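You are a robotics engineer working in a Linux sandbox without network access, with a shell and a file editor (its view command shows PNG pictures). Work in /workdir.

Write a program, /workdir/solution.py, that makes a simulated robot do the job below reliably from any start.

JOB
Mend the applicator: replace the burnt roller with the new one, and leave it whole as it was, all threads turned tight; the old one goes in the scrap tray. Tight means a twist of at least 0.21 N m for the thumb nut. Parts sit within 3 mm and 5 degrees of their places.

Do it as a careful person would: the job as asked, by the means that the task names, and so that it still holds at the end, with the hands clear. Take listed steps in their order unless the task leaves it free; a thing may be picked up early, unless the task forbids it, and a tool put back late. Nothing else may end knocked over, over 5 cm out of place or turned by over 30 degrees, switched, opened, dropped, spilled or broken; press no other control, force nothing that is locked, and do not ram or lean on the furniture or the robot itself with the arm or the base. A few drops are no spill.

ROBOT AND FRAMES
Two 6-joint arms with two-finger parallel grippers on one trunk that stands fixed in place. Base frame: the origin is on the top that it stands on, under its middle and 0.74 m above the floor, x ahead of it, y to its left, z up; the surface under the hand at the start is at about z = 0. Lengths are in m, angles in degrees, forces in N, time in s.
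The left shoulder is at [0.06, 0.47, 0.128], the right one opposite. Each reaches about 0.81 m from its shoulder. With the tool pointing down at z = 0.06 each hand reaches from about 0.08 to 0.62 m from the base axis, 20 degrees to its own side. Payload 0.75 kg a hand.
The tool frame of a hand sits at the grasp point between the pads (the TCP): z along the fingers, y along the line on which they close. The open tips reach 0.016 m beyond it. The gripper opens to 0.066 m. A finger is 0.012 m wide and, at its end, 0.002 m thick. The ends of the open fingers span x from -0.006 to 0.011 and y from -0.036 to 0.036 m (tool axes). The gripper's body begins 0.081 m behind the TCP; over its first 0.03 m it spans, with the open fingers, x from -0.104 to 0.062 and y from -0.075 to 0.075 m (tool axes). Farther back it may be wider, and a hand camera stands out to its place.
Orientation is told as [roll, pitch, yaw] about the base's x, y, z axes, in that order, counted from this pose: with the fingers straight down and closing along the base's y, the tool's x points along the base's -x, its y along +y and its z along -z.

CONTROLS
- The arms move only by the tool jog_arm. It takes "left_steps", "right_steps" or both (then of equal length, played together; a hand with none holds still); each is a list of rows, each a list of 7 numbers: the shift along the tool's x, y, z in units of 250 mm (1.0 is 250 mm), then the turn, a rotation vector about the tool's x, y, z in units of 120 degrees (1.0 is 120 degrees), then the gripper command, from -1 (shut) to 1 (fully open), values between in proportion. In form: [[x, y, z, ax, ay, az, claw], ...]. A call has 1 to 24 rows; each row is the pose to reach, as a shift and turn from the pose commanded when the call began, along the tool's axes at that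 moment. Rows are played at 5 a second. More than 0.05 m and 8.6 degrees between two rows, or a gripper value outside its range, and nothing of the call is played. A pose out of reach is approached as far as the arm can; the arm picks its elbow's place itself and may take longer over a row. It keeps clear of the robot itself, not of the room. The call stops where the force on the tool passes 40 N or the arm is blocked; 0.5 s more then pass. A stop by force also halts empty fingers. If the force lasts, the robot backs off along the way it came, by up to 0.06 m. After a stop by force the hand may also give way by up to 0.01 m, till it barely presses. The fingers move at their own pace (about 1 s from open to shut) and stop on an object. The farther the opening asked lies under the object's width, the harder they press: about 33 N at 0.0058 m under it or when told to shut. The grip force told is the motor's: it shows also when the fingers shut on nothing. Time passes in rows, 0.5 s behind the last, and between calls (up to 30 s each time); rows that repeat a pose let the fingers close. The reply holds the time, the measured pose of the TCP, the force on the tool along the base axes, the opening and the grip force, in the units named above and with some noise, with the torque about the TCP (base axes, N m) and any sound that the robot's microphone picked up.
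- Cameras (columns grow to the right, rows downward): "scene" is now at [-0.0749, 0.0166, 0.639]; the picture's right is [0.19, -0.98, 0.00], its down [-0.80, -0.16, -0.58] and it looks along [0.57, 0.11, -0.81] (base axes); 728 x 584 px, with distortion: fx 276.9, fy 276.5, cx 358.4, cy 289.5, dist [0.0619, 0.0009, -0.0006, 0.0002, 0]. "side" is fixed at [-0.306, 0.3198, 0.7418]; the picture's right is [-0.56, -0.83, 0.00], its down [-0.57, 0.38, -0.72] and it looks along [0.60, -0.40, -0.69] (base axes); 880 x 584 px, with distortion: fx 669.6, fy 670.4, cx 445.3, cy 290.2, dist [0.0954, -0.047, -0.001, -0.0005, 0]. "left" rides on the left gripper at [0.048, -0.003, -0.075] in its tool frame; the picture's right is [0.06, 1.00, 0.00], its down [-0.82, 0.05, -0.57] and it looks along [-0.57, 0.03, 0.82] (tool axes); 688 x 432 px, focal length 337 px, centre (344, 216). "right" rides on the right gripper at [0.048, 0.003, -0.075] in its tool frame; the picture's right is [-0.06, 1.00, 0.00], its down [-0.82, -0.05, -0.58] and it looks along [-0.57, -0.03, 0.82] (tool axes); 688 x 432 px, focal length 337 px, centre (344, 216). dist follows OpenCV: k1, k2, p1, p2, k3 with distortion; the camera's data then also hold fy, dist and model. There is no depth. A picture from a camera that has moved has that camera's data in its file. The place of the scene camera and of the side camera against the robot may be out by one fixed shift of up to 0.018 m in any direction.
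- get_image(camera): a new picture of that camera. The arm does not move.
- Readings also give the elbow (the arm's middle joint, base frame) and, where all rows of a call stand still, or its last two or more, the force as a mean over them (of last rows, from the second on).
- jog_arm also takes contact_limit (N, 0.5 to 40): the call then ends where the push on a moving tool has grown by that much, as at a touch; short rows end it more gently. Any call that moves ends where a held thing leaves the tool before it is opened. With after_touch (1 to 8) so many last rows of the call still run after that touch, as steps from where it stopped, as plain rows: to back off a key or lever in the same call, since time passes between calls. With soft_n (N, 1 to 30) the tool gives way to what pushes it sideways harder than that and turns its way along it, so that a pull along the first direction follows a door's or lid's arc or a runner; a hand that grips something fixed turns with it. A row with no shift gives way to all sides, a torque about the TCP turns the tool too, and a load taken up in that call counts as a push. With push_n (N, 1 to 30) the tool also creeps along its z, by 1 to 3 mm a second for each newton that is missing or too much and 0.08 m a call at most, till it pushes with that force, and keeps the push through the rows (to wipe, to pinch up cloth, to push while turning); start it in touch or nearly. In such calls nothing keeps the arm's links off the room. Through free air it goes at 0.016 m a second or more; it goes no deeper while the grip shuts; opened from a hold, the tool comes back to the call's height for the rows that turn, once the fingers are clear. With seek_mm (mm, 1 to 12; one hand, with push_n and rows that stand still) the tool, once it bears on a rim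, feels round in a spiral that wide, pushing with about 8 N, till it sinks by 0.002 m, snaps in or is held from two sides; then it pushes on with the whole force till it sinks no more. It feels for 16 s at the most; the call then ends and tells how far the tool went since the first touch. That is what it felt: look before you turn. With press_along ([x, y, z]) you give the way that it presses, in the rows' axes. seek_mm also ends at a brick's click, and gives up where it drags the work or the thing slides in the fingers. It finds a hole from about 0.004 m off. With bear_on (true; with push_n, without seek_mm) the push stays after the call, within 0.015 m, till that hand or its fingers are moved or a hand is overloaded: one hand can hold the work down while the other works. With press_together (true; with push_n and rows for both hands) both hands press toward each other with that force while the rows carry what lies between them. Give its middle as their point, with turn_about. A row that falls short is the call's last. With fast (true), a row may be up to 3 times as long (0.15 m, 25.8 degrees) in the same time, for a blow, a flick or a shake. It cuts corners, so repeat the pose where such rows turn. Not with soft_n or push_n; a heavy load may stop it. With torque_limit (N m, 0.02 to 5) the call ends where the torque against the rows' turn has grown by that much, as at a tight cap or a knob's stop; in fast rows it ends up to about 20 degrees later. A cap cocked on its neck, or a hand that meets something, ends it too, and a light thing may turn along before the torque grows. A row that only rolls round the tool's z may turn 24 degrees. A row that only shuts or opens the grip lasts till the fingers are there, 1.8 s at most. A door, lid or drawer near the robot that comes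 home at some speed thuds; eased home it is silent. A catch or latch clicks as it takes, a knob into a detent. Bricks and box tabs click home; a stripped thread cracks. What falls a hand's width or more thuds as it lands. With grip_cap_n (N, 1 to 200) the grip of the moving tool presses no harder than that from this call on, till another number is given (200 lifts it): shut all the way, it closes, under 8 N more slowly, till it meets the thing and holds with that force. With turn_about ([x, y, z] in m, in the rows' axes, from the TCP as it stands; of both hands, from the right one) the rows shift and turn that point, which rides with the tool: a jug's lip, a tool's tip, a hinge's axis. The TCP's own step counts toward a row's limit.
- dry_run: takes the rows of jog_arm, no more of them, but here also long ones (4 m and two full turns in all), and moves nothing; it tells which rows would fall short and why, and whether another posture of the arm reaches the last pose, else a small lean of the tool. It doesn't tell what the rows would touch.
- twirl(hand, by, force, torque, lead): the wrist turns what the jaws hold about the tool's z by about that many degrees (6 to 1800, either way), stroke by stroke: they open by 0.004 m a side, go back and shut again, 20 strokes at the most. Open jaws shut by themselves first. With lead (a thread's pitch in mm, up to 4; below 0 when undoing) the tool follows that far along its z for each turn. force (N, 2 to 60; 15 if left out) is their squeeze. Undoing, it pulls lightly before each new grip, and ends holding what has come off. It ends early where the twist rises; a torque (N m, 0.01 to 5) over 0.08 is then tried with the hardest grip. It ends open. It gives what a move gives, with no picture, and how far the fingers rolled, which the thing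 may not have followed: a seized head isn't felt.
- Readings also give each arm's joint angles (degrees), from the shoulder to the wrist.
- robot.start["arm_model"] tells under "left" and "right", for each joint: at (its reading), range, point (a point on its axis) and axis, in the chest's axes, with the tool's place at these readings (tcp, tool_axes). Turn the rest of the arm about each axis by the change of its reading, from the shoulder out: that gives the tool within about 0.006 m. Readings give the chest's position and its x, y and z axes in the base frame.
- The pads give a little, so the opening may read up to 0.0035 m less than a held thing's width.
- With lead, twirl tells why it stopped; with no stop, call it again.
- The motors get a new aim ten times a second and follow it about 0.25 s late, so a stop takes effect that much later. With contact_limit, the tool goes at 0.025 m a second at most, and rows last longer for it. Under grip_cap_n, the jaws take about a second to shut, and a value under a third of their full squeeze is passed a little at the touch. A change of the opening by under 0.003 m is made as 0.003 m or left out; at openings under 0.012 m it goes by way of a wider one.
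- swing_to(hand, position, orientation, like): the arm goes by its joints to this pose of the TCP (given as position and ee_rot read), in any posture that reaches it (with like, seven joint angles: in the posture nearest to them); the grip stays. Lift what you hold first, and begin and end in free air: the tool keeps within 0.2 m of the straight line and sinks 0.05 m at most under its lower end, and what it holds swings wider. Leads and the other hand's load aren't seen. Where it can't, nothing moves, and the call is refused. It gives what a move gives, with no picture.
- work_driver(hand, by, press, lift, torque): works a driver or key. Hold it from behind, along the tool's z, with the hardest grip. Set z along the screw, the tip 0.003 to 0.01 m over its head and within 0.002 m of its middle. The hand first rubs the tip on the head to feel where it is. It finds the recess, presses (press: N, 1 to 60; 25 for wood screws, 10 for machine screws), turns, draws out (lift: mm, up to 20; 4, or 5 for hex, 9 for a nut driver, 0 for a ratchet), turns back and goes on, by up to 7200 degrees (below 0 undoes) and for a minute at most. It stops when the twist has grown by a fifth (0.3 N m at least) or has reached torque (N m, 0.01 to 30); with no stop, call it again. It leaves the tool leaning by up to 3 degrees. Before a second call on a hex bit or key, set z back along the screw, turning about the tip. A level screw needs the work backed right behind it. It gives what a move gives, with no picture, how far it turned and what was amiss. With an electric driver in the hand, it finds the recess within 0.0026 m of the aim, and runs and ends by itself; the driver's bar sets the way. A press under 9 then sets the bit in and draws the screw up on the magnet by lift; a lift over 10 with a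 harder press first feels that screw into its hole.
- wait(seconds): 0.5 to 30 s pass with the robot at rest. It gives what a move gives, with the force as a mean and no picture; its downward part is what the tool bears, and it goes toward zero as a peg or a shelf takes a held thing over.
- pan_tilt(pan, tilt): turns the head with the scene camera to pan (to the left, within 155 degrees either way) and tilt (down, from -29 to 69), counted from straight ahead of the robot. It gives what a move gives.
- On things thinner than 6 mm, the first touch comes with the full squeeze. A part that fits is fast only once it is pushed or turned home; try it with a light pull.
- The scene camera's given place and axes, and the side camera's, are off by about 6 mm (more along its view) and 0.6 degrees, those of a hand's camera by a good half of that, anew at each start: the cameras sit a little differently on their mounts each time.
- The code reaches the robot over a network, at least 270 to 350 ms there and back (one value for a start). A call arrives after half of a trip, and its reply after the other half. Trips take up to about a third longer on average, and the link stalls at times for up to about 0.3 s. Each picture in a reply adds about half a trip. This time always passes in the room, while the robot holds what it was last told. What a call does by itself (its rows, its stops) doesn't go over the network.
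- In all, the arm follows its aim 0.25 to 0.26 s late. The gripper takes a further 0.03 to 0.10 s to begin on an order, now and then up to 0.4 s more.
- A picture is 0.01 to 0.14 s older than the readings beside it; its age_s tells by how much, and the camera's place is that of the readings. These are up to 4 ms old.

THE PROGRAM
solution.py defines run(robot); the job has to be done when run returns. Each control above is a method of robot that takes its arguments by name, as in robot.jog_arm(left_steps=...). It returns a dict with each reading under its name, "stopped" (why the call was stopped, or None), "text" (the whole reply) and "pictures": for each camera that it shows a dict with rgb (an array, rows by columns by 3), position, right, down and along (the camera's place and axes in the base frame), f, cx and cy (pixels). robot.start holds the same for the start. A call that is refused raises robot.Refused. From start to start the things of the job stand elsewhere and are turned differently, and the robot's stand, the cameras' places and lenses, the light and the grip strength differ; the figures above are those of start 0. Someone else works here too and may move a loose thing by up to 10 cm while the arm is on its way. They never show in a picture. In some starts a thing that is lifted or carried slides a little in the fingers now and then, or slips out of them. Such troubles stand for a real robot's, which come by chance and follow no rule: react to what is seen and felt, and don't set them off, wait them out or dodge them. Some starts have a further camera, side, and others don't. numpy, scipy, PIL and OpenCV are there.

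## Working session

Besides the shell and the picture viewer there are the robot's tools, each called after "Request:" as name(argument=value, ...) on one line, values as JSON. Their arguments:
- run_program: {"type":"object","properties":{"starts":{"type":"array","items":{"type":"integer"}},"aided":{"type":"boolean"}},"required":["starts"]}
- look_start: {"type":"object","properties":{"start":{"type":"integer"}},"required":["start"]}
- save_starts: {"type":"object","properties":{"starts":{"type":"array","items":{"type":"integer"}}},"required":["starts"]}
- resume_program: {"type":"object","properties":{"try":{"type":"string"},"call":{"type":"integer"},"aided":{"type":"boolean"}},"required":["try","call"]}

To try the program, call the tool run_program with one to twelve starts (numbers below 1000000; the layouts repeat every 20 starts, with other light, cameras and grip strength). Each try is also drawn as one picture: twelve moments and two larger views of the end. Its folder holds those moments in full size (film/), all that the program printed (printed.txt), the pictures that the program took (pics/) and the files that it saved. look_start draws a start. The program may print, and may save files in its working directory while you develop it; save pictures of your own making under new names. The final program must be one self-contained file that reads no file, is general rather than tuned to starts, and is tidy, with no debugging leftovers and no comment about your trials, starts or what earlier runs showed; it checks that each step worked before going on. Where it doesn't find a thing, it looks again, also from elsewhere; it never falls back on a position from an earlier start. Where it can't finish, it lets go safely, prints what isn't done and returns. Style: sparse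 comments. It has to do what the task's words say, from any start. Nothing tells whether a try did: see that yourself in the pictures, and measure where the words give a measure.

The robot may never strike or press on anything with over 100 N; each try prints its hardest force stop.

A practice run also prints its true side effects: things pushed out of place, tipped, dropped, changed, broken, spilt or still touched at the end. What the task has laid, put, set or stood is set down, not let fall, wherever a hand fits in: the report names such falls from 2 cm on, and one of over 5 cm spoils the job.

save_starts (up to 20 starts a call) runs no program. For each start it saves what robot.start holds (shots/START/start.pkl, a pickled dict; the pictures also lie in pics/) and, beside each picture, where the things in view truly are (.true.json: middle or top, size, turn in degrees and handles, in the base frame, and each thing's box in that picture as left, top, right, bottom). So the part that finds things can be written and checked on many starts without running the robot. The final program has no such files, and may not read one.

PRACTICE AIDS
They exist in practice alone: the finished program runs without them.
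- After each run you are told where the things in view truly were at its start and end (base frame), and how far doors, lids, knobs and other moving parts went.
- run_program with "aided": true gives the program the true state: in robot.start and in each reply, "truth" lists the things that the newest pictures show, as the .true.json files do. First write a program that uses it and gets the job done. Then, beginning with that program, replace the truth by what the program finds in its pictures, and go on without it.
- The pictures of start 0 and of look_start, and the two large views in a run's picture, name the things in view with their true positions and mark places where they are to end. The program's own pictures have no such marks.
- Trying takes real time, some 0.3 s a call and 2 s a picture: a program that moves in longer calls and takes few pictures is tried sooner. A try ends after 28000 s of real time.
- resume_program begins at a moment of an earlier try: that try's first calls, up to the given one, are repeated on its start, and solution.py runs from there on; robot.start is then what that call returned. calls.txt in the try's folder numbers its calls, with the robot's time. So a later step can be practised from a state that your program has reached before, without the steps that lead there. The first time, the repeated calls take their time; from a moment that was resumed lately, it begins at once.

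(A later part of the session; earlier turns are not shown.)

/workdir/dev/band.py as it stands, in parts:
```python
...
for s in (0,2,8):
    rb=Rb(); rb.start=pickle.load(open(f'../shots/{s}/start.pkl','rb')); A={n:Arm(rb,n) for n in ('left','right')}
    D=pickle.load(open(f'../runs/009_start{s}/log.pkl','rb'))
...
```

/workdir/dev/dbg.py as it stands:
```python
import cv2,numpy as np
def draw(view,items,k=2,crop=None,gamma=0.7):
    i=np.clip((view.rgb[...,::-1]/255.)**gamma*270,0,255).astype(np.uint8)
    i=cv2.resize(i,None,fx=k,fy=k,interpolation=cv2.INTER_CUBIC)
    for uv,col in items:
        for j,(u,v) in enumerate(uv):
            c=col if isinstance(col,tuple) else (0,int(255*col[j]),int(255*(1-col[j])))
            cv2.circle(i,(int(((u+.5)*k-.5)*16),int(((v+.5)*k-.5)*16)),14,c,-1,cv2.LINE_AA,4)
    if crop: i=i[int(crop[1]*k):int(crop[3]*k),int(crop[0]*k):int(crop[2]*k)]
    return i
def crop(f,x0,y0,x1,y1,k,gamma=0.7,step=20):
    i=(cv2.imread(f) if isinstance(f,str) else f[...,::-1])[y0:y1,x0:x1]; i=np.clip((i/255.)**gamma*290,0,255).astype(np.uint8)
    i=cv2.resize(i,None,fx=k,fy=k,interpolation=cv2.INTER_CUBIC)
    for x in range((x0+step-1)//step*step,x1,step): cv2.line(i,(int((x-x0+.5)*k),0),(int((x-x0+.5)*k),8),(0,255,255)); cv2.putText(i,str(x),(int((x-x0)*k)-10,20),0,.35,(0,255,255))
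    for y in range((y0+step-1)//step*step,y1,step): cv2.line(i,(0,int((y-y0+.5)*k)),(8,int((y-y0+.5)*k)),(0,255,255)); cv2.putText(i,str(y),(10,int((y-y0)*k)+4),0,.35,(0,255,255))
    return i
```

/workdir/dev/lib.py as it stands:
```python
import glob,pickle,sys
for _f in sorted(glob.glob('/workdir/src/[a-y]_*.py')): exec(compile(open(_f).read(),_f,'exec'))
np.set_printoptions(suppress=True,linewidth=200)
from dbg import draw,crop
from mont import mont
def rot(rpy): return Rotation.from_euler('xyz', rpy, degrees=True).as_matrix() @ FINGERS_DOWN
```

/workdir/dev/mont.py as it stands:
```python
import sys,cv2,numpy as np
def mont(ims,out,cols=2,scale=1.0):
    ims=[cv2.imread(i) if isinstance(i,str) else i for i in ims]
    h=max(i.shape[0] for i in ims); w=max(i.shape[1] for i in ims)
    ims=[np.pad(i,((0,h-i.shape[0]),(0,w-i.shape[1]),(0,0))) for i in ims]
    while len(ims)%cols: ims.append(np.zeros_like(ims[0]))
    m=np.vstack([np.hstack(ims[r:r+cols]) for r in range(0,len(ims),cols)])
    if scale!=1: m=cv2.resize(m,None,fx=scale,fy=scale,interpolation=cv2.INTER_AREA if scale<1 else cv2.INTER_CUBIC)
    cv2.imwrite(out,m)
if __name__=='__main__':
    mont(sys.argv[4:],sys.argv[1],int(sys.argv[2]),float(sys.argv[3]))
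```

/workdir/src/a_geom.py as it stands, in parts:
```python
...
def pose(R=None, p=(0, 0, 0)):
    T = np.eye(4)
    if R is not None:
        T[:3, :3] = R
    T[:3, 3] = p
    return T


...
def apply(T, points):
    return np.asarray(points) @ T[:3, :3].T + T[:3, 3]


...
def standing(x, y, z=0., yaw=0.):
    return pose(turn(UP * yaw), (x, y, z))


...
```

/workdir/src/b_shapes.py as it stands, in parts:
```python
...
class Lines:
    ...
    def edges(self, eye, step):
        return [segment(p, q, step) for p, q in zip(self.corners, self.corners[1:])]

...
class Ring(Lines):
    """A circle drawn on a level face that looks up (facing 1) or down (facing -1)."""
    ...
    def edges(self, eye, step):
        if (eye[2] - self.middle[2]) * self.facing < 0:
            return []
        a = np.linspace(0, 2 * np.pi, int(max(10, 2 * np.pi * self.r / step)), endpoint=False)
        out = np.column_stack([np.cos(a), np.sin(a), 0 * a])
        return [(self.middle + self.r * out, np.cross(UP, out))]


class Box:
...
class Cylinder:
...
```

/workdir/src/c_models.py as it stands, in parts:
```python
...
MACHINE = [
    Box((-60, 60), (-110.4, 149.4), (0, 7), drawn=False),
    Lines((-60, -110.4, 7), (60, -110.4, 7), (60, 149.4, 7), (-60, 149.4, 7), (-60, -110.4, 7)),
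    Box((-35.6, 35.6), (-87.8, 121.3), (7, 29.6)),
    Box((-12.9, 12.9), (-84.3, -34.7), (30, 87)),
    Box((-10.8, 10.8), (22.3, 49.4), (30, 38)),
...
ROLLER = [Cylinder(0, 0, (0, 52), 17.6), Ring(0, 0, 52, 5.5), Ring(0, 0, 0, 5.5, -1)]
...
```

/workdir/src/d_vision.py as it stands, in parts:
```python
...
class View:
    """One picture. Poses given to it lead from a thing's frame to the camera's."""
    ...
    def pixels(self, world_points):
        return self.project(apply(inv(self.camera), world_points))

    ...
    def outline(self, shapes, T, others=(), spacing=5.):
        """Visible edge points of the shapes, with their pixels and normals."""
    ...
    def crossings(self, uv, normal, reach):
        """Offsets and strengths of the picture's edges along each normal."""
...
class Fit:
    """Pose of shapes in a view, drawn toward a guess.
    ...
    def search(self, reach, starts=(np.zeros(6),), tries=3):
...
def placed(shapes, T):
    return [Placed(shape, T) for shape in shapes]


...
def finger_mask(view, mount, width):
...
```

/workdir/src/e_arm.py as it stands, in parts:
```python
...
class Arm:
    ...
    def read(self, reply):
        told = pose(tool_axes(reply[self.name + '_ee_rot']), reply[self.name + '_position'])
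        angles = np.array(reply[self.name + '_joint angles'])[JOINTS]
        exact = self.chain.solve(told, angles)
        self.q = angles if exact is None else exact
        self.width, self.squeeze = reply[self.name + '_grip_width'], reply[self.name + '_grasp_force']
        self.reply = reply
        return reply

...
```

```bash
cd /workdir && for s in 2 4 16; do echo == $s; sed -n '/^grip .*q7/,$p' runs/015_start$s/printed.txt | grep -v '^  File\|^    ' | cut -c1-170 | tail -n +2 | head -48; done
```

```text
== 2
   #68 right move to [282. -37. 129.] miss [-0.2 -0.1 -2.4 -0.1 -0.  -0. ] F [-0.7, -1.4, -9.0] w 30.4
[-0.7, -1.4, -9.0]
   #69 right move to [281. -38. 152.] miss [-0.1 -0.2 -1.6 -0.  -0.  -0. ] F [0.0, -2.6, -8.1] w 30.4
   #71 right move to [281. -38. 200.] miss [-0.5  0.  -0.1  0.   0.  -0.1] F [-9.3, -19.4, -10.6] w 30.4
   #73 right move to [ 150. -200.   48.] miss [-0.9  0.6  1.1 -0.   0.1  0. ] F [2.8, 2.0, 5.6] w 30.4
   #75 right move to [ 150. -200.   16.] miss [0.8 1.3 1.7 0.1 0.1 0.1] F [1.5, 4.6, 8.6] w 30.4
down 0.01771992003052275 [1.5, 4.6, 8.6]
   #79 right move to [ 150. -200.   58.] miss [ 0.4  1.7 -0.1 -0.   0.1  0.1] F [0.8, -0.1, -9.7] w 66.0
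   #81 right move to [ 150. -200.  118.] miss [-0.3  0.5  0.1 -0.1  0.1  0.1] F [-0.8, -0.2, -9.0] w 66.0
   #83 right move to [ 150. -200.  180.] miss [-0.6 -0.4 -0.4  0.  -0.   0.2] F [-0.6, 0.8, -9.4] w 66.0
   #85 right move to [282. -20. 160.] miss [ 1.1 -0.7  0.5 -0.1 -0.1 -0.2] F [-10.3, -18.6, -6.9] w 66.0
   #87 right move to [262. -20. 150.] miss [ 1.1 -0.7  0.2  0.1 -0.1 -0.1] F [9.7, 18.6, 4.1] w 66.0
   #90 right move to [282. -20. 160.] miss [ 0.4  0.1  0.5 -0.2 -0.2 -0. ] F [-7.5, -15.2, -5.3] w 66.0
   #92 right move to [282. -70. 140.] miss [ 0.2  0.5 -0.2 -0.1 -0.   0.2] F [8.3, 16.6, 2.9] w 66.0
   #94 right move to [282. -25. 140.] miss [-0.5 -0.5  0.2  0.3 -0.1 -0.1] F [-9.0, -18.5, -6.3] w 66.0
   #95 right move to [282. -27. 104.] miss [-0.   0.4  0.5 -0.1  0.1 -0.1] F [0.1, 2.2, 5.5] w 66.0
bridge 0.0257
   #98 right move to [282. -27. 108.] miss [-0.4  0.1 -2.9 -0.   0.3  0.1] F [-1.7, 0.0, -10.8] w 25.7
[-1.7, 0.0, -10.8]
   #99 jog_arm {} -> stopped in row 2 (right hand): the held thing left the tool; the commanded pose is now the measured one | time: 200.4 / right joints allow a turn abo
   #99 right move to [281. -27. 131.] miss [-0.2 -0.1  1.2  0.3  0.1 -0. ] F [3.2, 8.3, 2.8] w 0.0
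   #101 right move to [281. -27. 182.] miss [ -0.5  -0.7 -14.9  -1.4   0.7   0.1] F [-11.1, -19.4, -6.5] w 0.0
   #103 right move to [ 220. -220.   48.] miss [-1.1 -2.3 -4.2 -0.9  0.5  0.3] F [1.1, 2.1, 6.0] w 0.0
   #105 right move to [ 220. -220.   16.] miss [-0.5 -1.   0.1 -0.6  0.5 -0.2] F [-0.4, -0.1, 25.6] w 0.0
down 0.01557193639767604 [-0.4, -0.1, 25.6]
   #109 right move to [ 220. -220.   58.] miss [-0.6 -0.2 -4.4 -0.5  0.4 -0.2] F [-0.5, -0.7, -9.4] w 66.0
   #111 right move to [ 220. -220.  118.] miss [-0.6 -0.6 -2.3 -0.6  0.4 -0.2] F [-0.9, 0.7, -8.2] w 66.0
   #113 right move to [ 220. -220.  180.] miss [ 0.2 -0.  -2.  -0.4  0.1  0. ] F [-0.3, 0.2, -8.1] w 66.0
   #115 right move to [282. -20. 160.] miss [-1.2 -1.  -3.  -0.   0.3  0.1] F [-9.7, -18.3, -5.2] w 66.0
   #117 right move to [262. -20. 150.] miss [ 0.6 -0.5 -1.2  0.1  0.2  0.3] F [10.3, 21.1, 4.4] w 66.0
   #120 right move to [282. -20. 160.] miss [-0.1  0.7 -0.6 -0.3  0.1 -0.1] F [-3.2, -6.4, -0.4] w 66.0
   #122 right move to [282. -70. 140.] miss [ 0.2  0.4 -0.6 -0.2 -0.1  0.1] F [8.0, 15.9, 1.9] w 66.0
   #124 right move to [282.  10. 130.] miss [-0.3 -0.9  0.1  0.3 -0.   0.1] F [-9.6, -22.2, -6.1] w 66.0
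   #125 jog_arm {} -> stopped in row 7 (right hand): the force on the tool passed its limit at 50 N (the readings are from after the stop); the commanded pose is now the 
   #125 right move to [284.  10.  73.] miss [-3.1 -0.6 43.8  2.5 -0.8 -0.1] F [-8.4, -17.4, -6.1] w 66.0
roller 0.0
calls 128 pictures 34 cpu 3
Traceback (most recent call last):
Refused: row 1 steps farther than a row can; nothing moved
== 4
   #68 right move to [278. -37. 133.] miss [ 0.1  0.2 -0.8 -0.1 -0.   0. ] F [-0.6, 0.2, -7.9] w 31.4
[-0.6, 0.2, -7.9]
   #69 right move to [278. -37. 157.] miss [ 0.2  0.3 -1.7 -0.1  0.1  0. ] F [0.2, 1.5, -8.3] w 31.4
   #71 right move to [278. -37. 205.] miss [ 0.3 -0.1  1.  -0.  -0.   0. ] F [-8.5, -16.3, -8.2] w 31.4
   #73 right move to [ 150. -200.   48.] miss [ 1.2 -0.7  0.6  0.4 -0.1  0. ] F [1.3, -0.1, 5.0] w 31.4
   #75 right move to [ 150. -200.   16.] miss [ 0.5  0.5  3.3  0.6 -0.3 -0. ] F [-0.5, -2.4, 15.0] w 31.5
down 0.019270656924713137 [-0.5, -2.4, 15.0]
   #79 right move to [ 150. -200.   58.] miss [-0.2  0.3 -0.4  0.1 -0.1 -0.1] F [-1.0, 1.0, -9.2] w 65.9
   #81 right move to [ 150. -200.  118.] miss [-0.4  0.4  0.5  0.1 -0.2 -0. ] F [-0.2, 2.1, -7.5] w 65.9
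   #83 right move to [ 150. -200.  180.] miss [ 0.2  0.8 -0.4  0.1 -0.1  0.1] F [-0.9, 2.4, -7.7] w 65.9
   #85 right move to [278. -23. 160.] miss [-0.8  0.3  1.2  0.2  0.1  0.2] F [-9.0, -16.6, -5.8] w 65.9
   #87 right move to [258. -22. 150.] miss [ 0.5 -1.  -1.4 -0.1  0.1  0.1] F [7.7, 17.1, 3.5] w 65.9
   #90 right move to [278. -23. 160.] miss [ 0.3 -0.2  0.5 -0.2  0.3 -0.1] F [-4.7, -5.6, -0.4] w 65.9
   #92 right move to [277. -73. 140.] miss [ 0.   0.1 -1.1  0.1 -0.1 -0. ] F [6.4, 13.1, 0.3] w 65.9
   #94 right move to [278. -28. 140.] miss [-0.8 -1.3  0.7  0.3 -0.1 -0.1] F [-7.3, -16.6, -4.5] w 65.9
   #95 right move to [278. -30. 104.] miss [-0.3  0.3 -0.4  0.   0.1 -0.1] F [0.6, 1.7, 4.8] w 65.9
bridge 0.0278
   #98 right move to [278. -30. 107.] miss [-0.2  0.1 -4.9 -0.2 -0.   0.1] F [-7.1, -13.6, -28.2] w 27.8
[-7.1, -13.6, -28.2]
   #99 right move to [278. -30. 127.] miss [ 0.8 -0.1 -3.  -0.5  0.1  0. ] F [-0.1, 0.7, -9.0] w 25.8
   #101 right move to [278. -30. 174.] miss [ 0.1 -0.2 -2.6 -0.5  0.2  0.1] F [-0.9, 0.9, -8.5] w 25.8
   #103 right move to [ 220. -220.   48.] miss [ 0.4  0.1  1.1 -0.  -0.1  0. ] F [0.7, 0.3, 3.8] w 25.8
   #105 right move to [ 220. -220.   16.] miss [ 0.2  0.3  0.9  0.1  0.1 -0. ] F [-0.3, 1.1, 5.4] w 25.8
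down 0.016420943353905926 [-0.3, 1.1, 5.4]
   #109 right move to [ 220. -220.   58.] miss [ 0.2  2.   0.7  0.1 -0.1  0. ] F [1.4, 1.5, -8.5] w 65.8
   #111 right move to [ 220. -220.  118.] miss [-0.5  0.9  1.7  0.1 -0.   0.2] F [0.3, 1.1, -8.8] w 65.8
   #113 right move to [ 220. -220.  180.] miss [ 0.   0.1 -0.2  0.   0.   0.3] F [-0.1, 1.6, -7.1] w 65.8
   #115 right move to [278. -23. 160.] miss [ 0.9 -0.9  0.5  0.1 -0.  -0. ] F [-6.9, -16.8, -5.6] w 65.8
   #117 right move to [258. -22. 150.] miss [ 0.6 -0.2 -0.6 -0.2  0.1  0.1] F [9.1, 19.4, 2.9] w 65.8
   #120 right move to [278. -23. 160.] miss [ 0.4  0.4  2.1  0.2  0.1 -0.1] F [-1.5, -4.4, 0.8] w 65.8
   #122 right move to [277. -73. 140.] miss [ 0.3 -0.3 -0.8 -0.  -0.1  0.1] F [7.8, 15.3, 0.9] w 65.8
   #124 right move to [278.   7. 130.] miss [ 0.1 -0.4  1.3  0.3  0.3 -0.1] F [-7.8, -19.9, -4.4] w 65.8
   #125 right move to [280.   7.  73.] miss [-1.1  6.2 16.4  2.4 -0.8 -0.1] F [3.6, 12.9, 18.8] w 65.0
roller 0.0358
   #129 right move to [280.   8.  78.] miss [-0.6 -0.7 -3.8 -0.3  0.1  0.1] F [4.9, 13.3, -5.7] w 35.8
[4.9, 13.3, -5.7]
   #130 right move to [279.   7.  99.] miss [ -0.9   0.3 -10.6  -0.5   0.6   0.1] F [1.4, 6.6, -13.8] w 35.7
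   #132 right move to [278.   8. 139.] miss [-1.6  0.8 -8.3 -0.7  0.4  0.2] F [-0.8, 3.7, -12.3] w 34.7
   #134 jog_arm {} -> stopped in row 3 (right hand): the force on the tool passed its limit at 40 N (the readings are from after the stop); the commanded pose is now the 
   #134 right move to [ 150. -300.   69.] miss [123.1 303.3  68.    0.5   0.7 -86.7] F [-6.9, -16.0, -3.7] w 21.8
calls 135 pictures 37 cpu 3
Traceback (most recent call last):
Refused: row 1 steps farther than a row can; nothing moved
== 16
   #68 right move to [327. -35. 134.] miss [ 0.3  0.4 -1.4  0.1 -0.   0. ] F [-0.8, -2.5, -8.7] w 31.4
[-0.8, -2.5, -8.7]
   #69 right move to [327. -35. 158.] miss [ 0.4  0.9  0.8  0.2 -0.2  0. ] F [-0.5, -2.2, -8.0] w 31.4
   #71 right move to [328. -34. 209.] miss [-0.4  0.8 -1.5  0.2  0.1  0. ] F [-12.3, -20.4, -11.0] w 31.4
   #73 right move to [ 150. -200.   48.] miss [-0.4 -0.7 -1.2  0.2 -0.2 -0.1] F [1.4, 0.0, 4.2] w 31.1
   #75 right move to [ 150. -200.   16.] miss [0.5 1.7 4.2 0.5 0.  0.1] F [0.1, 1.5, 20.1] w 30.5
down 0.020173667012374774 [0.1, 1.5, 20.1]
   #79 right move to [ 150. -200.   58.] miss [-0.2  1.6  1.7  0.1 -0.  -0.1] F [1.4, -0.3, -9.3] w 66.1
   #81 right move to [ 150. -200.  118.] miss [ 1.1  0.7  0.6  0.2 -0.   0.2] F [-1.5, 0.9, -9.1] w 66.1
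   #83 right move to [ 150. -200.  180.] miss [ 0.6 -1.3  1.3  0.3 -0.1  0.1] F [0.2, 0.5, -8.2] w 66.1
   #85 right move to [327. -20. 160.] miss [-0.9  0.4 -0.2 -0.2  0.2  0.3] F [-12.6, -20.5, -6.9] w 66.1
   #87 right move to [307. -20. 150.] miss [ 0.5 -1.4 -0.5  0.1  0.   0. ] F [11.4, 20.8, 4.7] w 66.1
   #90 right move to [327. -20. 160.] miss [-0.6  0.8 -0.4  0.   0.1 -0.4] F [-12.0, -19.5, -6.7] w 66.1
   #92 right move to [326. -70. 140.] miss [ 0.1  0.3 -0.2 -0.2 -0.2  0.1] F [10.6, 17.4, 3.1] w 66.1
   #94 right move to [327. -25. 140.] miss [ 0.4 -0.4 -2.6 -0.1 -0.1  0.1] F [-11.1, -18.9, -4.9] w 66.1
   #95 right move to [327. -27. 104.] miss [-1.7 -0.2 -1.6 -0.3  0.2  0.1] F [2.3, 4.0, 4.6] w 66.1
bridge 0.028
   #98 right move to [327. -27. 106.] miss [-0.  -0.1 -4.8  0.   0.1  0. ] F [-10.2, -15.8, -27.4] w 28.0
[-10.2, -15.8, -27.4]
   #99 jog_arm {} -> stopped in row 2 (right hand): the force on the tool passed its limit at 42 N (the readings are from after the stop); the commanded pose is now the m
   #99 right move to [327. -27. 126.] miss [  0.6  -0.3 -21.3  -0.3   0.4   0. ] F [2.3, 4.7, 3.4] w 25.8
   #101 right move to [327. -28. 155.] miss [ -0.5  -0.2 -44.2  -2.4   1.7  -0.1] F [-10.0, -17.2, -6.6] w 25.8
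   #103 jog_arm {} -> stopped in row 3 (right hand): the force on the tool passed its limit at 46 N (the readings are from after the stop); the commanded pose is now the 
   #103 right move to [ 220. -220.   48.] miss [107.6 178.9  56.6  -3.1   1.5  -0.6] F [-17.6, -34.2, -3.7] w 25.8
calls 104 pictures 23 cpu 3
Traceback (most recent call last):
Refused: row 1 steps farther than a row can; nothing moved
```

```bash
cd /workdir && ls runs/015_start4/pics/*right.png | wc -l; python3 dev/mont.py dev/m.png 4 0.6 $(ls runs/015_start4/pics/*right.png | tail -n 28)
```

```text
38
```

View /workdir/dev/m.png

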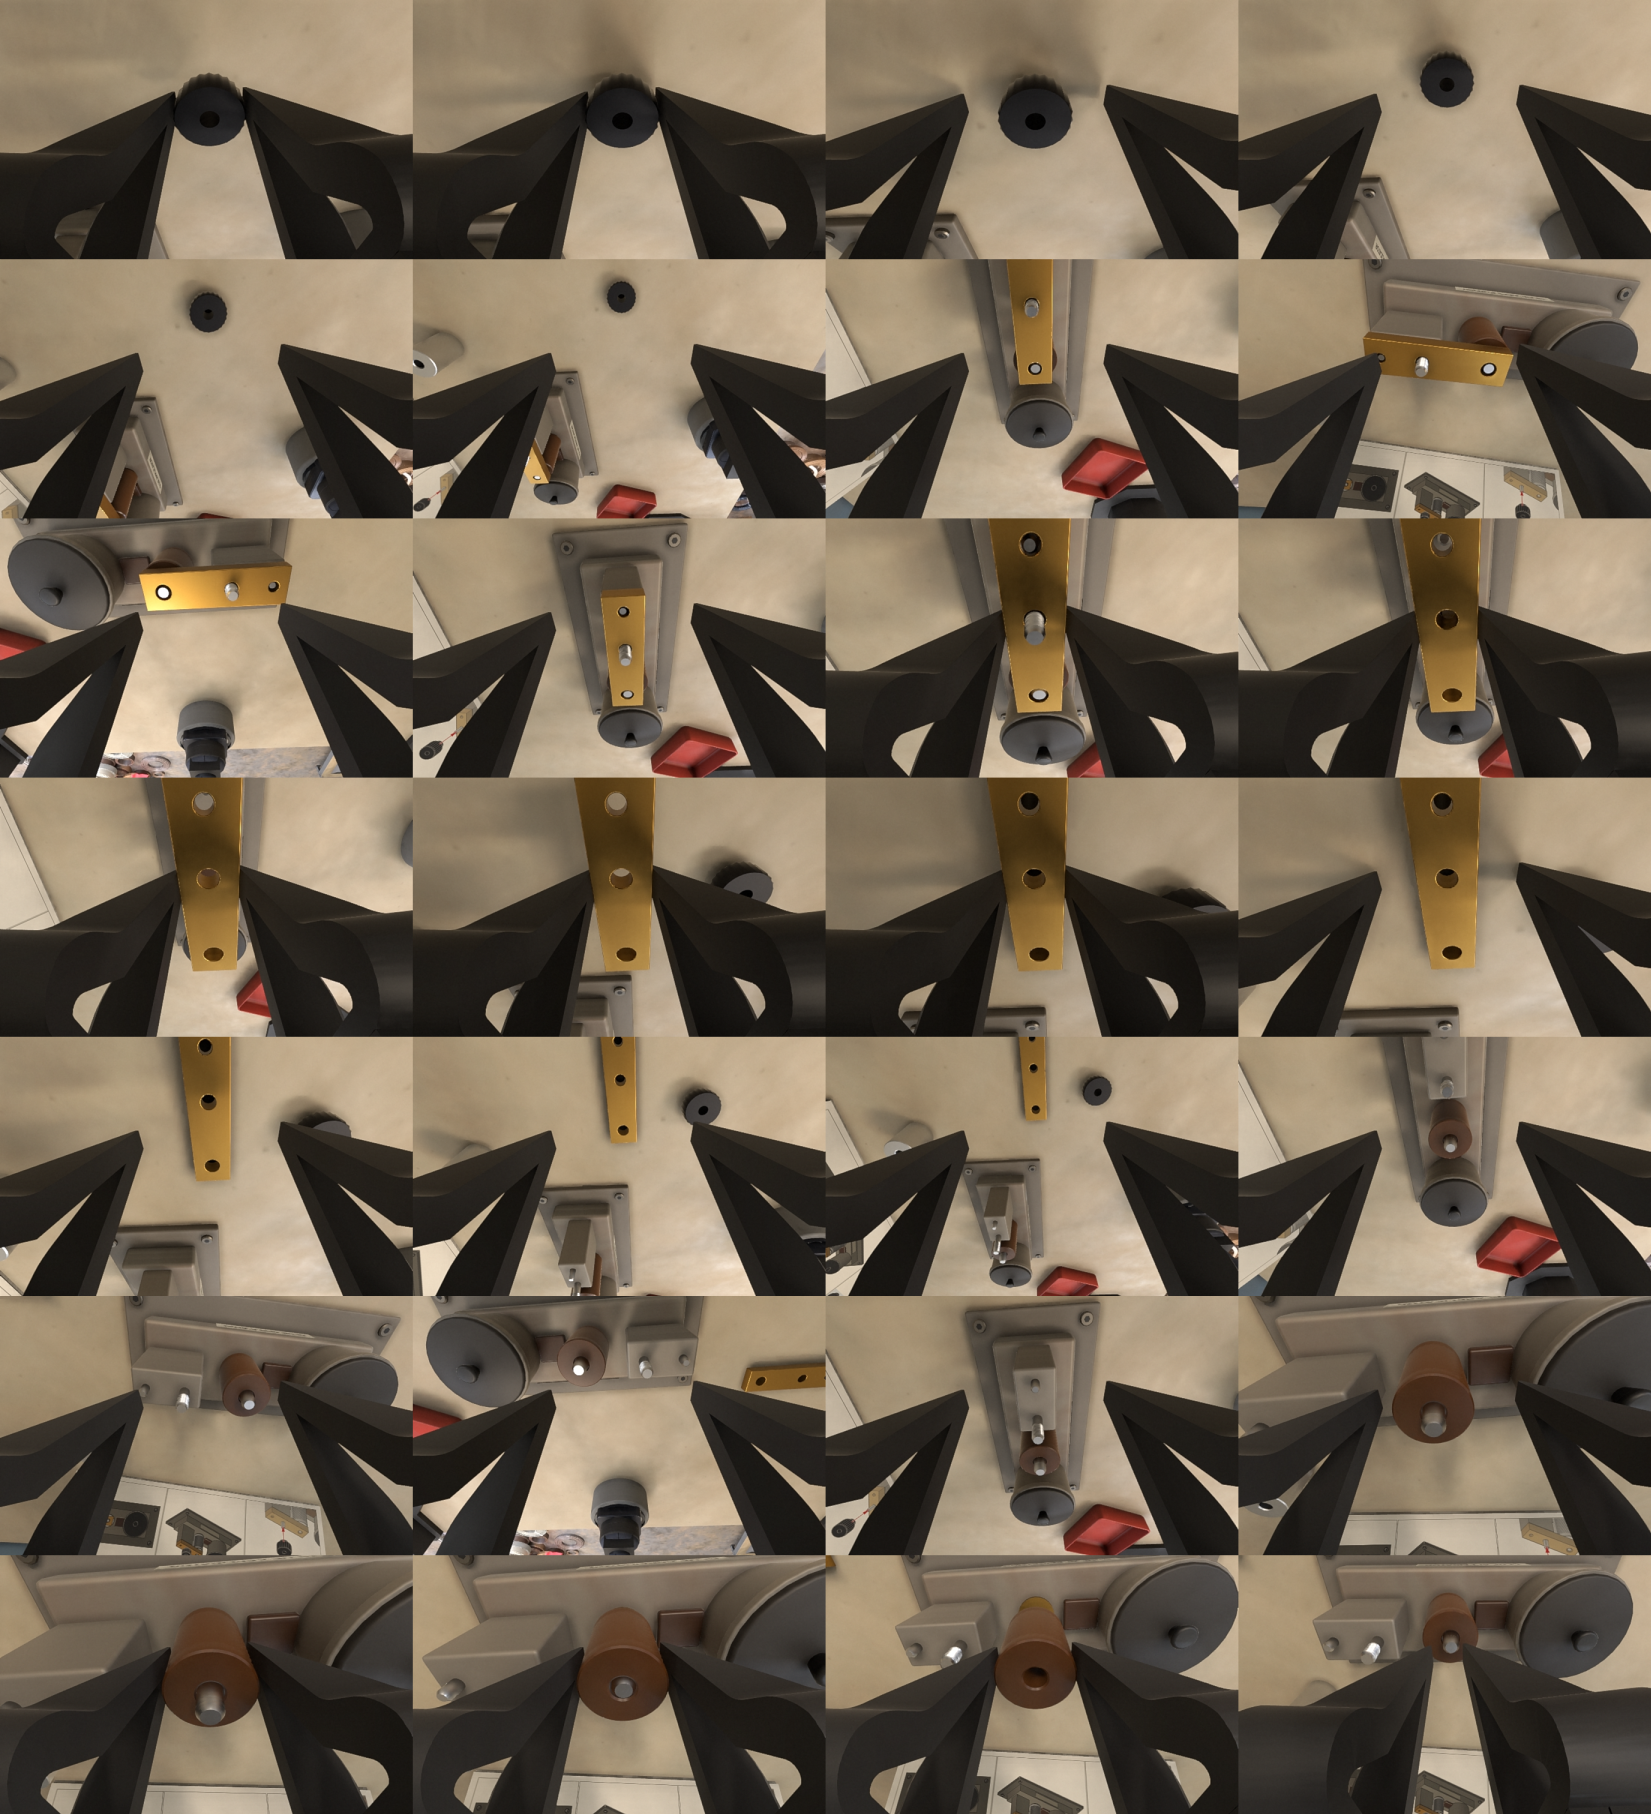

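```bash
cd /workdir && ls runs/015_start2/pics/*right.png | tr '\n' ' '; python3 dev/mont.py dev/m.png 2 1 $(ls runs/015_start2/pics/*right.png | sed -n '20,23p') $(ls runs/015_start4/pics/*right.png | sed -n '21,22p')
```

```text
runs/015_start2/pics/000_right.png runs/015_start2/pics/006_right.png runs/015_start2/pics/009_right.png runs/015_start2/pics/011_right.png runs/015_start2/pics/014_right.png runs/015_start2/pics/016_right.png runs/015_start2/pics/019_right.png runs/015_start2/pics/088_right.png runs/015_start2/pics/092_right.png runs/015_start2/pics/094_right.png runs/015_start2/pics/096_right.png runs/015_start2/pics/099_right.png runs/015_start2/pics/101_right.png runs/015_start2/pics/103_right.png runs/015_start2/pics/105_right.png runs/015_start2/pics/108_right.png runs/015_start2/pics/110_right.png runs/015_start2/pics/112_right.png runs/015_start2/pics/116_right.png runs/015_start2/pics/118_right.png runs/015_start2/pics/123_right.png runs/015_start2/pics/126_right.png runs/015_start2/pics/128_right.png runs/015_start2/pics/131_right.png runs/015_start2/pics/133_right.png runs/015_start2/pics/135_right.png runs/015_start2/pics/137_right.png runs/015_start2/pics/139_right.png runs/015_start2/pics/142_right.png runs/015_start2/pics/144_right.png runs/015_start2/pics/146_right.png runs/015_start2/pics/150_right.png runs/015_start2/pics/152_right.png runs/015_start2/pics/156_right.png runs/015_start2/pics/158_right.png 
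```

View /workdir/dev/m.png

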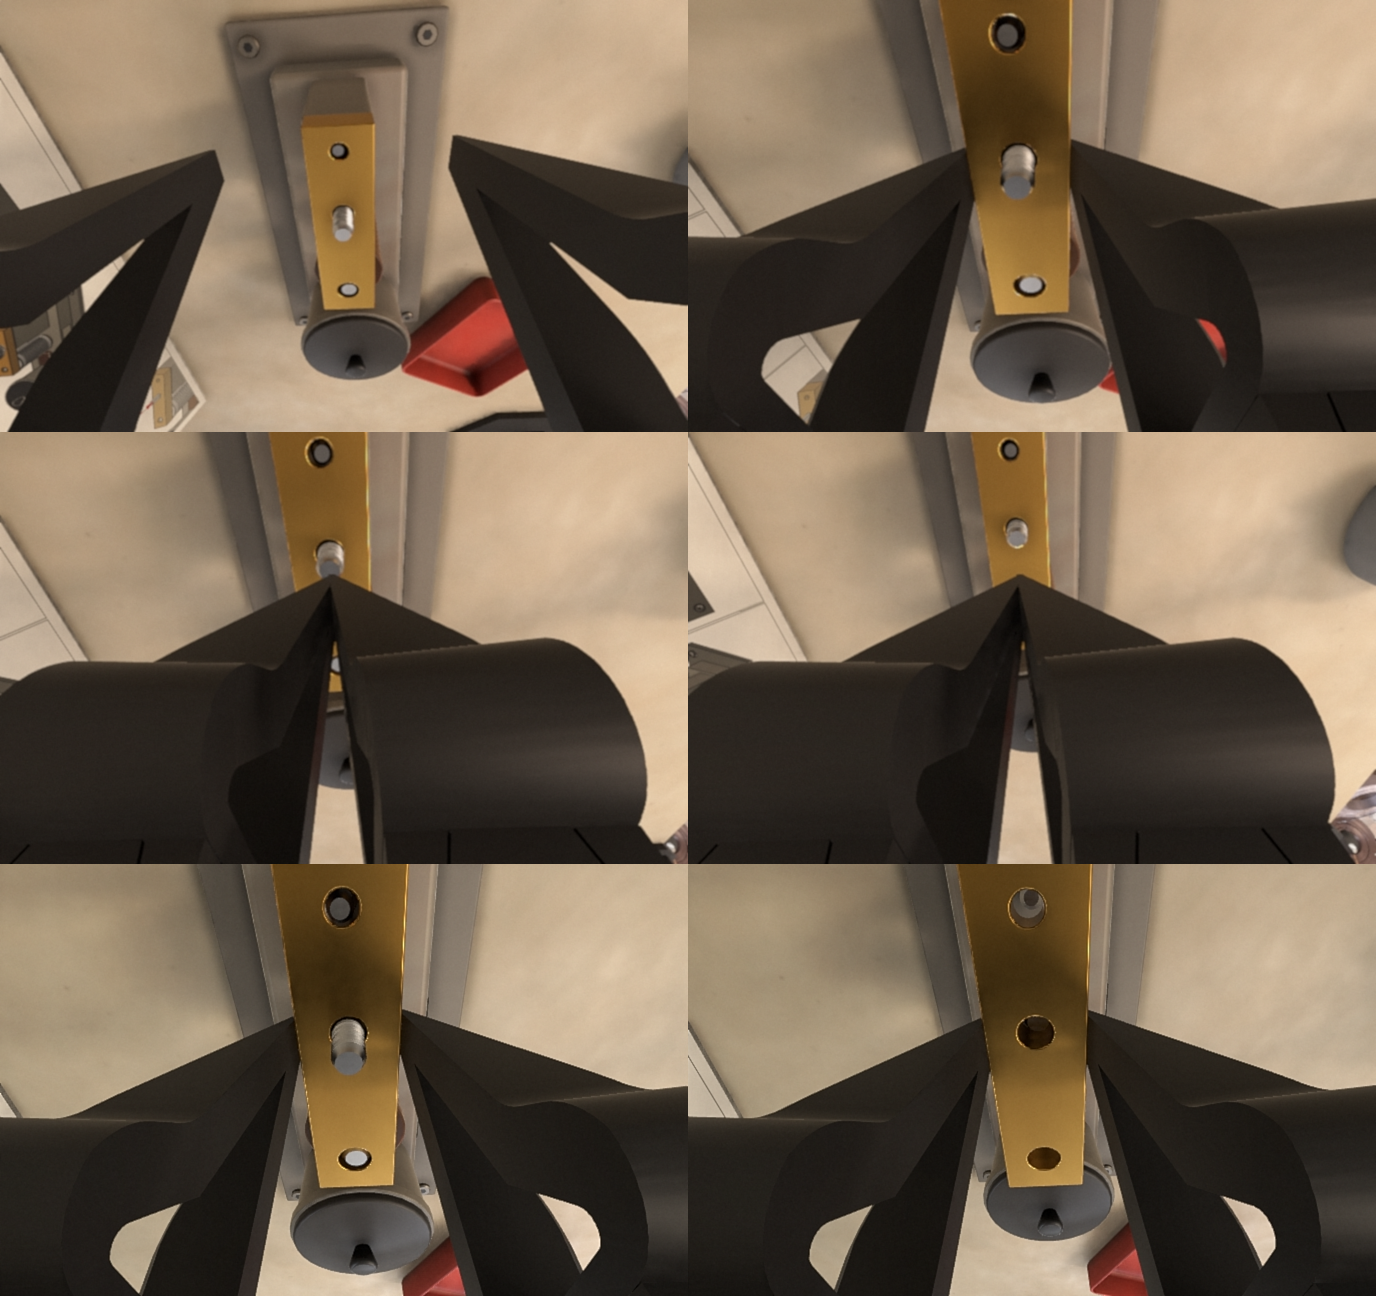

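```bash
cd /workdir/dev && cat >> lib.py <<'EOF'
import json
def load_views(run):
    D=pickle.load(open(f'/workdir/runs/{run}/log.pkl','rb')); out=[]
    files=[f for f in sorted(glob.glob(f'/workdir/runs/{run}/pics/*.png')) if not f.split('/')[-1].startswith('000')]
    pics=[(i+1,r) for i,(name,kw,r) in enumerate(D['log']) if name=='get_image']
    assert len(files)==len(pics),(len(files),len(pics))
    byn={w['n']:w for w in D['views']}
    for f,(n,r) in zip(files,pics):
        c,p=list(r['pictures'].items())[0]; p=dict(p); p['rgb']=cv2.imread(f)[...,::-1]
        v=View(p); v.n,v.file,v.name,v.truth=n,f,c,r.get('truth')
        if n in byn:
            w=byn[n]; v.__dict__.update({k:w[k] for k in w if k!='n'}); v.blind=finger_mask(v,w['mount'],w['width'])
        out.append(v)
    return out
EOF
python3 - <<'EOF'
from lib import *
V=load_views('015_start4')
for v in V: print(v.n,end=' ')
d={v.n:v for v in V}
mont([crop(d[118].file,230,70,480,220,3),crop(d[121].file,190,50,440,200,3),crop(d[123].file,220,120,470,320,3),crop(d[135].file,90,60,440,230,2),crop(d[131].file,30,30,400,250,2),crop(d[88].file,200,70,460,230,3)],'m.png',2)
EOF
```

```text
5 7 9 11 13 15 67 70 72 74 76 78 80 82 84 86 88 91 93 97 100 102 104 106 108 110 112 114 116 118 121 123 126 128 131 133 135 
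```

View /workdir/dev/m.png

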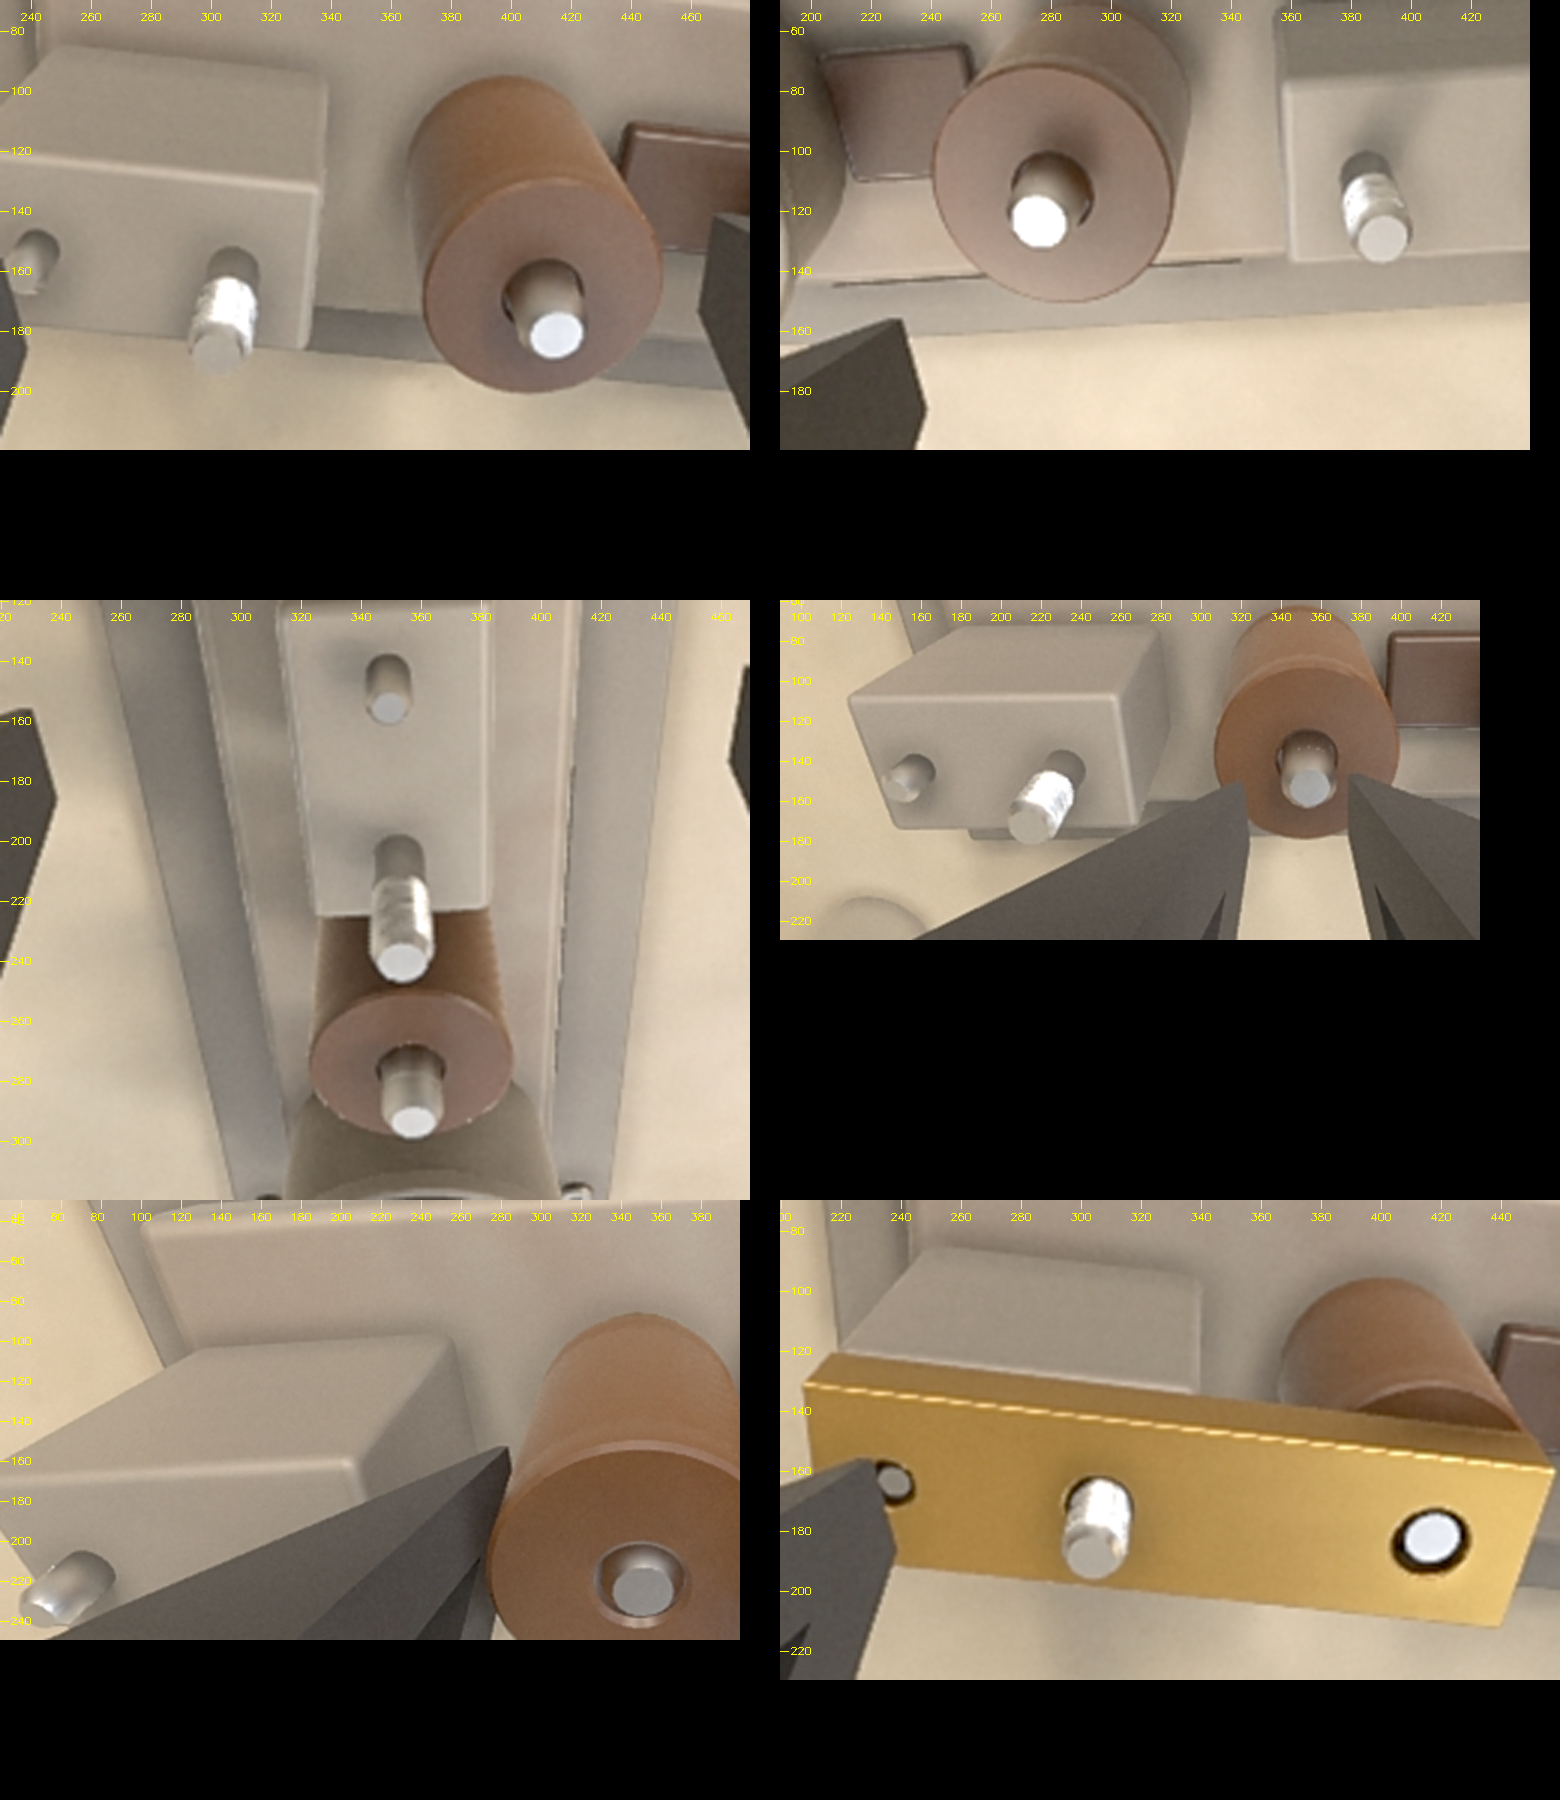

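```bash
cd /workdir/dev && cat > scan.py <<'EOF'
from lib import *
def score(view,shapes,T,others=(),w=0.8):
    p,uv,n=view.outline(shapes,T,others,spacing=3.)
    if len(p)<3: return 0,0
    o,s=view.crossings(uv,n,3)
    return (s*np.exp(-.5*(o/w)**2)).max(1).sum(),len(p)
def scan(items,make,grid):
    """items: (view,T,others)"""
    res=[]
    for g in grid:
        a=np.array([score(v,make(*g),T,o) for v,T,o in items]).sum(0); res.append(a[0]/max(a[1],1))
    res=np.array(res); k=np.argsort(-res)[:4]
    return [(tuple(np.round(grid[i],1)),round(res[i],2)) for i in k]
if __name__=='__main__':
    import itertools
    V={v.n:v for v in load_views('015_start4')}
    A=standing(.278,.007)
    base=MACHINE[:-3]+placed(ROLLER,standing(0,0,.034))
    items=[];ims=[]
    for n in (116,118,121,123,135,112,114):
        v=V[n]; f=Fit(v,base,inv(v.camera)@A,(2,2,2,.5,.5,.5),(0,-.02,.08)).search(15); print(n,f.quality,f.x.round(2))
        items.append((v,f.T,[(base,f.T)]))
    items=items[:5]
    P=lambda *a:list(itertools.product(*a)); ar=np.arange
    print('shaft tip',scan(items,lambda z,r:[Ring(0,0,z,r)],P(ar(94,102,.5),ar(2.5,5,.25))))
    print('stud tip',scan(items,lambda z,r:[Ring(0,-46,z,r)],P(ar(108,120,.5),ar(2,4.2,.25))))
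    print('dowel tip',scan(items,lambda z,r:[Ring(0,-74,z,r)],P(ar(92,101,.5),ar(1.5,3.2,.25))))
    print('shaft r',scan(items,lambda r:[Cylinder(0,0,(86,95),r)],P(ar(4,6,.1))))
    print('stud r',scan(items,lambda r:[Cylinder(0,-46,(87,108),r)],P(ar(3,5,.1))))
    print('dowel r',scan(items,lambda r:[Cylinder(0,-74,(87,93),r)],P(ar(2,4,.1))))
    it=[(v,T,[]) for v,T,o in items]
    print('bore',scan(it,lambda r:[Ring(0,0,86,r)],P(ar(4,7,.1))))
    print('pillar',scan(it,lambda x,a,b:[Lines((-x,a,87),(x,a,87),(x,b,87),(-x,b,87),(-x,a,87))],P(ar(12,15,.3),ar(-85.5,-82,.5),ar(-36,-33,.5))))
EOF
python3 scan.py
```

```text
116 0.6526258 [-0.01  0.27  0.12  0.04 -0.02 -0.31]
118 0.5388823 [-0.31  1.05 -0.67 -0.28 -0.13 -0.29]
121 0.5403339 [ 0.16  0.72  0.54  0.15 -0.23 -0.24]
123 0.57080436 [ 0.17  0.51 -0.24  0.27 -0.14 -0.27]
135 0.4525489 [-1.46 -0.77 -0.19 -0.26 -0.09 -0.12]
112 0.5964521 [-0.65  0.47 -1.18  0.02 -0.14 -0.31]
114 0.60392904 [-0.75  0.42 -1.57  0.07  0.07 -0.28]
shaft tip [((np.float64(98.0), np.float64(3.8)), np.float64(0.72)), ((np.float64(98.5), np.float64(3.8)), np.float64(0.69)), ((np.float64(98.0), np.float64(3.5)), np.float64(0.68)), ((np.float64(98.5), np.float64(3.5)), np.float64(0.68))]
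stud tip [((np.float64(113.0), np.float64(3.0)), np.float64(0.41)), ((np.float64(112.5), np.float64(3.2)), np.float64(0.39)), ((np.float64(113.0), np.float64(3.2)), np.float64(0.39)), ((np.float64(112.5), np.float64(3.0)), np.float64(0.37))]
dowel tip [((np.float64(97.0), np.float64(2.0)), np.float64(0.36)), ((np.float64(96.5), np.float64(2.0)), np.float64(0.33)), ((np.float64(97.5), np.float64(2.0)), np.float64(0.33)), ((np.float64(97.0), np.float64(1.8)), np.float64(0.32))]
shaft r [((np.float64(5.8),), np.float64(0.43)), ((np.float64(5.9),), np.float64(0.43)), ((np.float64(5.7),), np.float64(0.42)), ((np.float64(5.6),), np.float64(0.42))]
stud r [((np.float64(3.5),), np.float64(0.36)), ((np.float64(3.6),), np.float64(0.36)), ((np.float64(3.7),), np.float64(0.35)), ((np.float64(3.4),), np.float64(0.35))]
dowel r [((np.float64(2.9),), np.float64(0.41)), ((np.float64(3.0),), np.float64(0.41)), ((np.float64(2.8),), np.float64(0.4)), ((np.float64(3.1),), np.float64(0.39))]
bore [((np.float64(6.1),), np.float64(0.48)), ((np.float64(6.0),), np.float64(0.48)), ((np.float64(5.9),), np.float64(0.47)), ((np.float64(6.2),), np.float64(0.46))]
pillar [((np.float64(13.2), np.float64(-84.0), np.float64(-34.5)), np.float64(0.48)), ((np.float64(13.2), np.float64(-83.0), np.float64(-34.5)), np.float64(0.46)), ((np.float64(13.5), np.float64(-84.0), np.float64(-34.5)), np.float64(0.46)), ((np.float64(13.2), np.float64(-83.5), np.float64(-34.5)), np.float64(0.45))]
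```

```bash
cd /workdir/dev && python3 - <<'EOF'
from lib import *
ims=[]
for s in (0,3,7):
    st=pickle.load(open(f'../shots/{s}/start.pkl','rb')); v=View(st['pictures']['side']); items=[]
    for n in ('left','right'):
        T=pose(rot(st[n+'_ee_rot']),st[n+'_position'])
        b=Box((-104,62),(-75,75),(-111,-81)); p=np.concatenate([e[0] for e in b.edges(apply(inv(T),v.told[:3,3]),.006)])
        items.append((v.pixels(apply(T,p)),(0,255,0)))
    items.append((v.pixels(np.array([[0,0,z] for z in np.arange(0,.6,.02)])),(0,0,255)))
    i=draw(v,items,2,gamma=.5); ims.append(i[:700,300:1500] if s else i[:,300:1500])
cv2.imwrite('m.png',np.vstack(ims[:2]))
EOF
```

```text
(no output)
```

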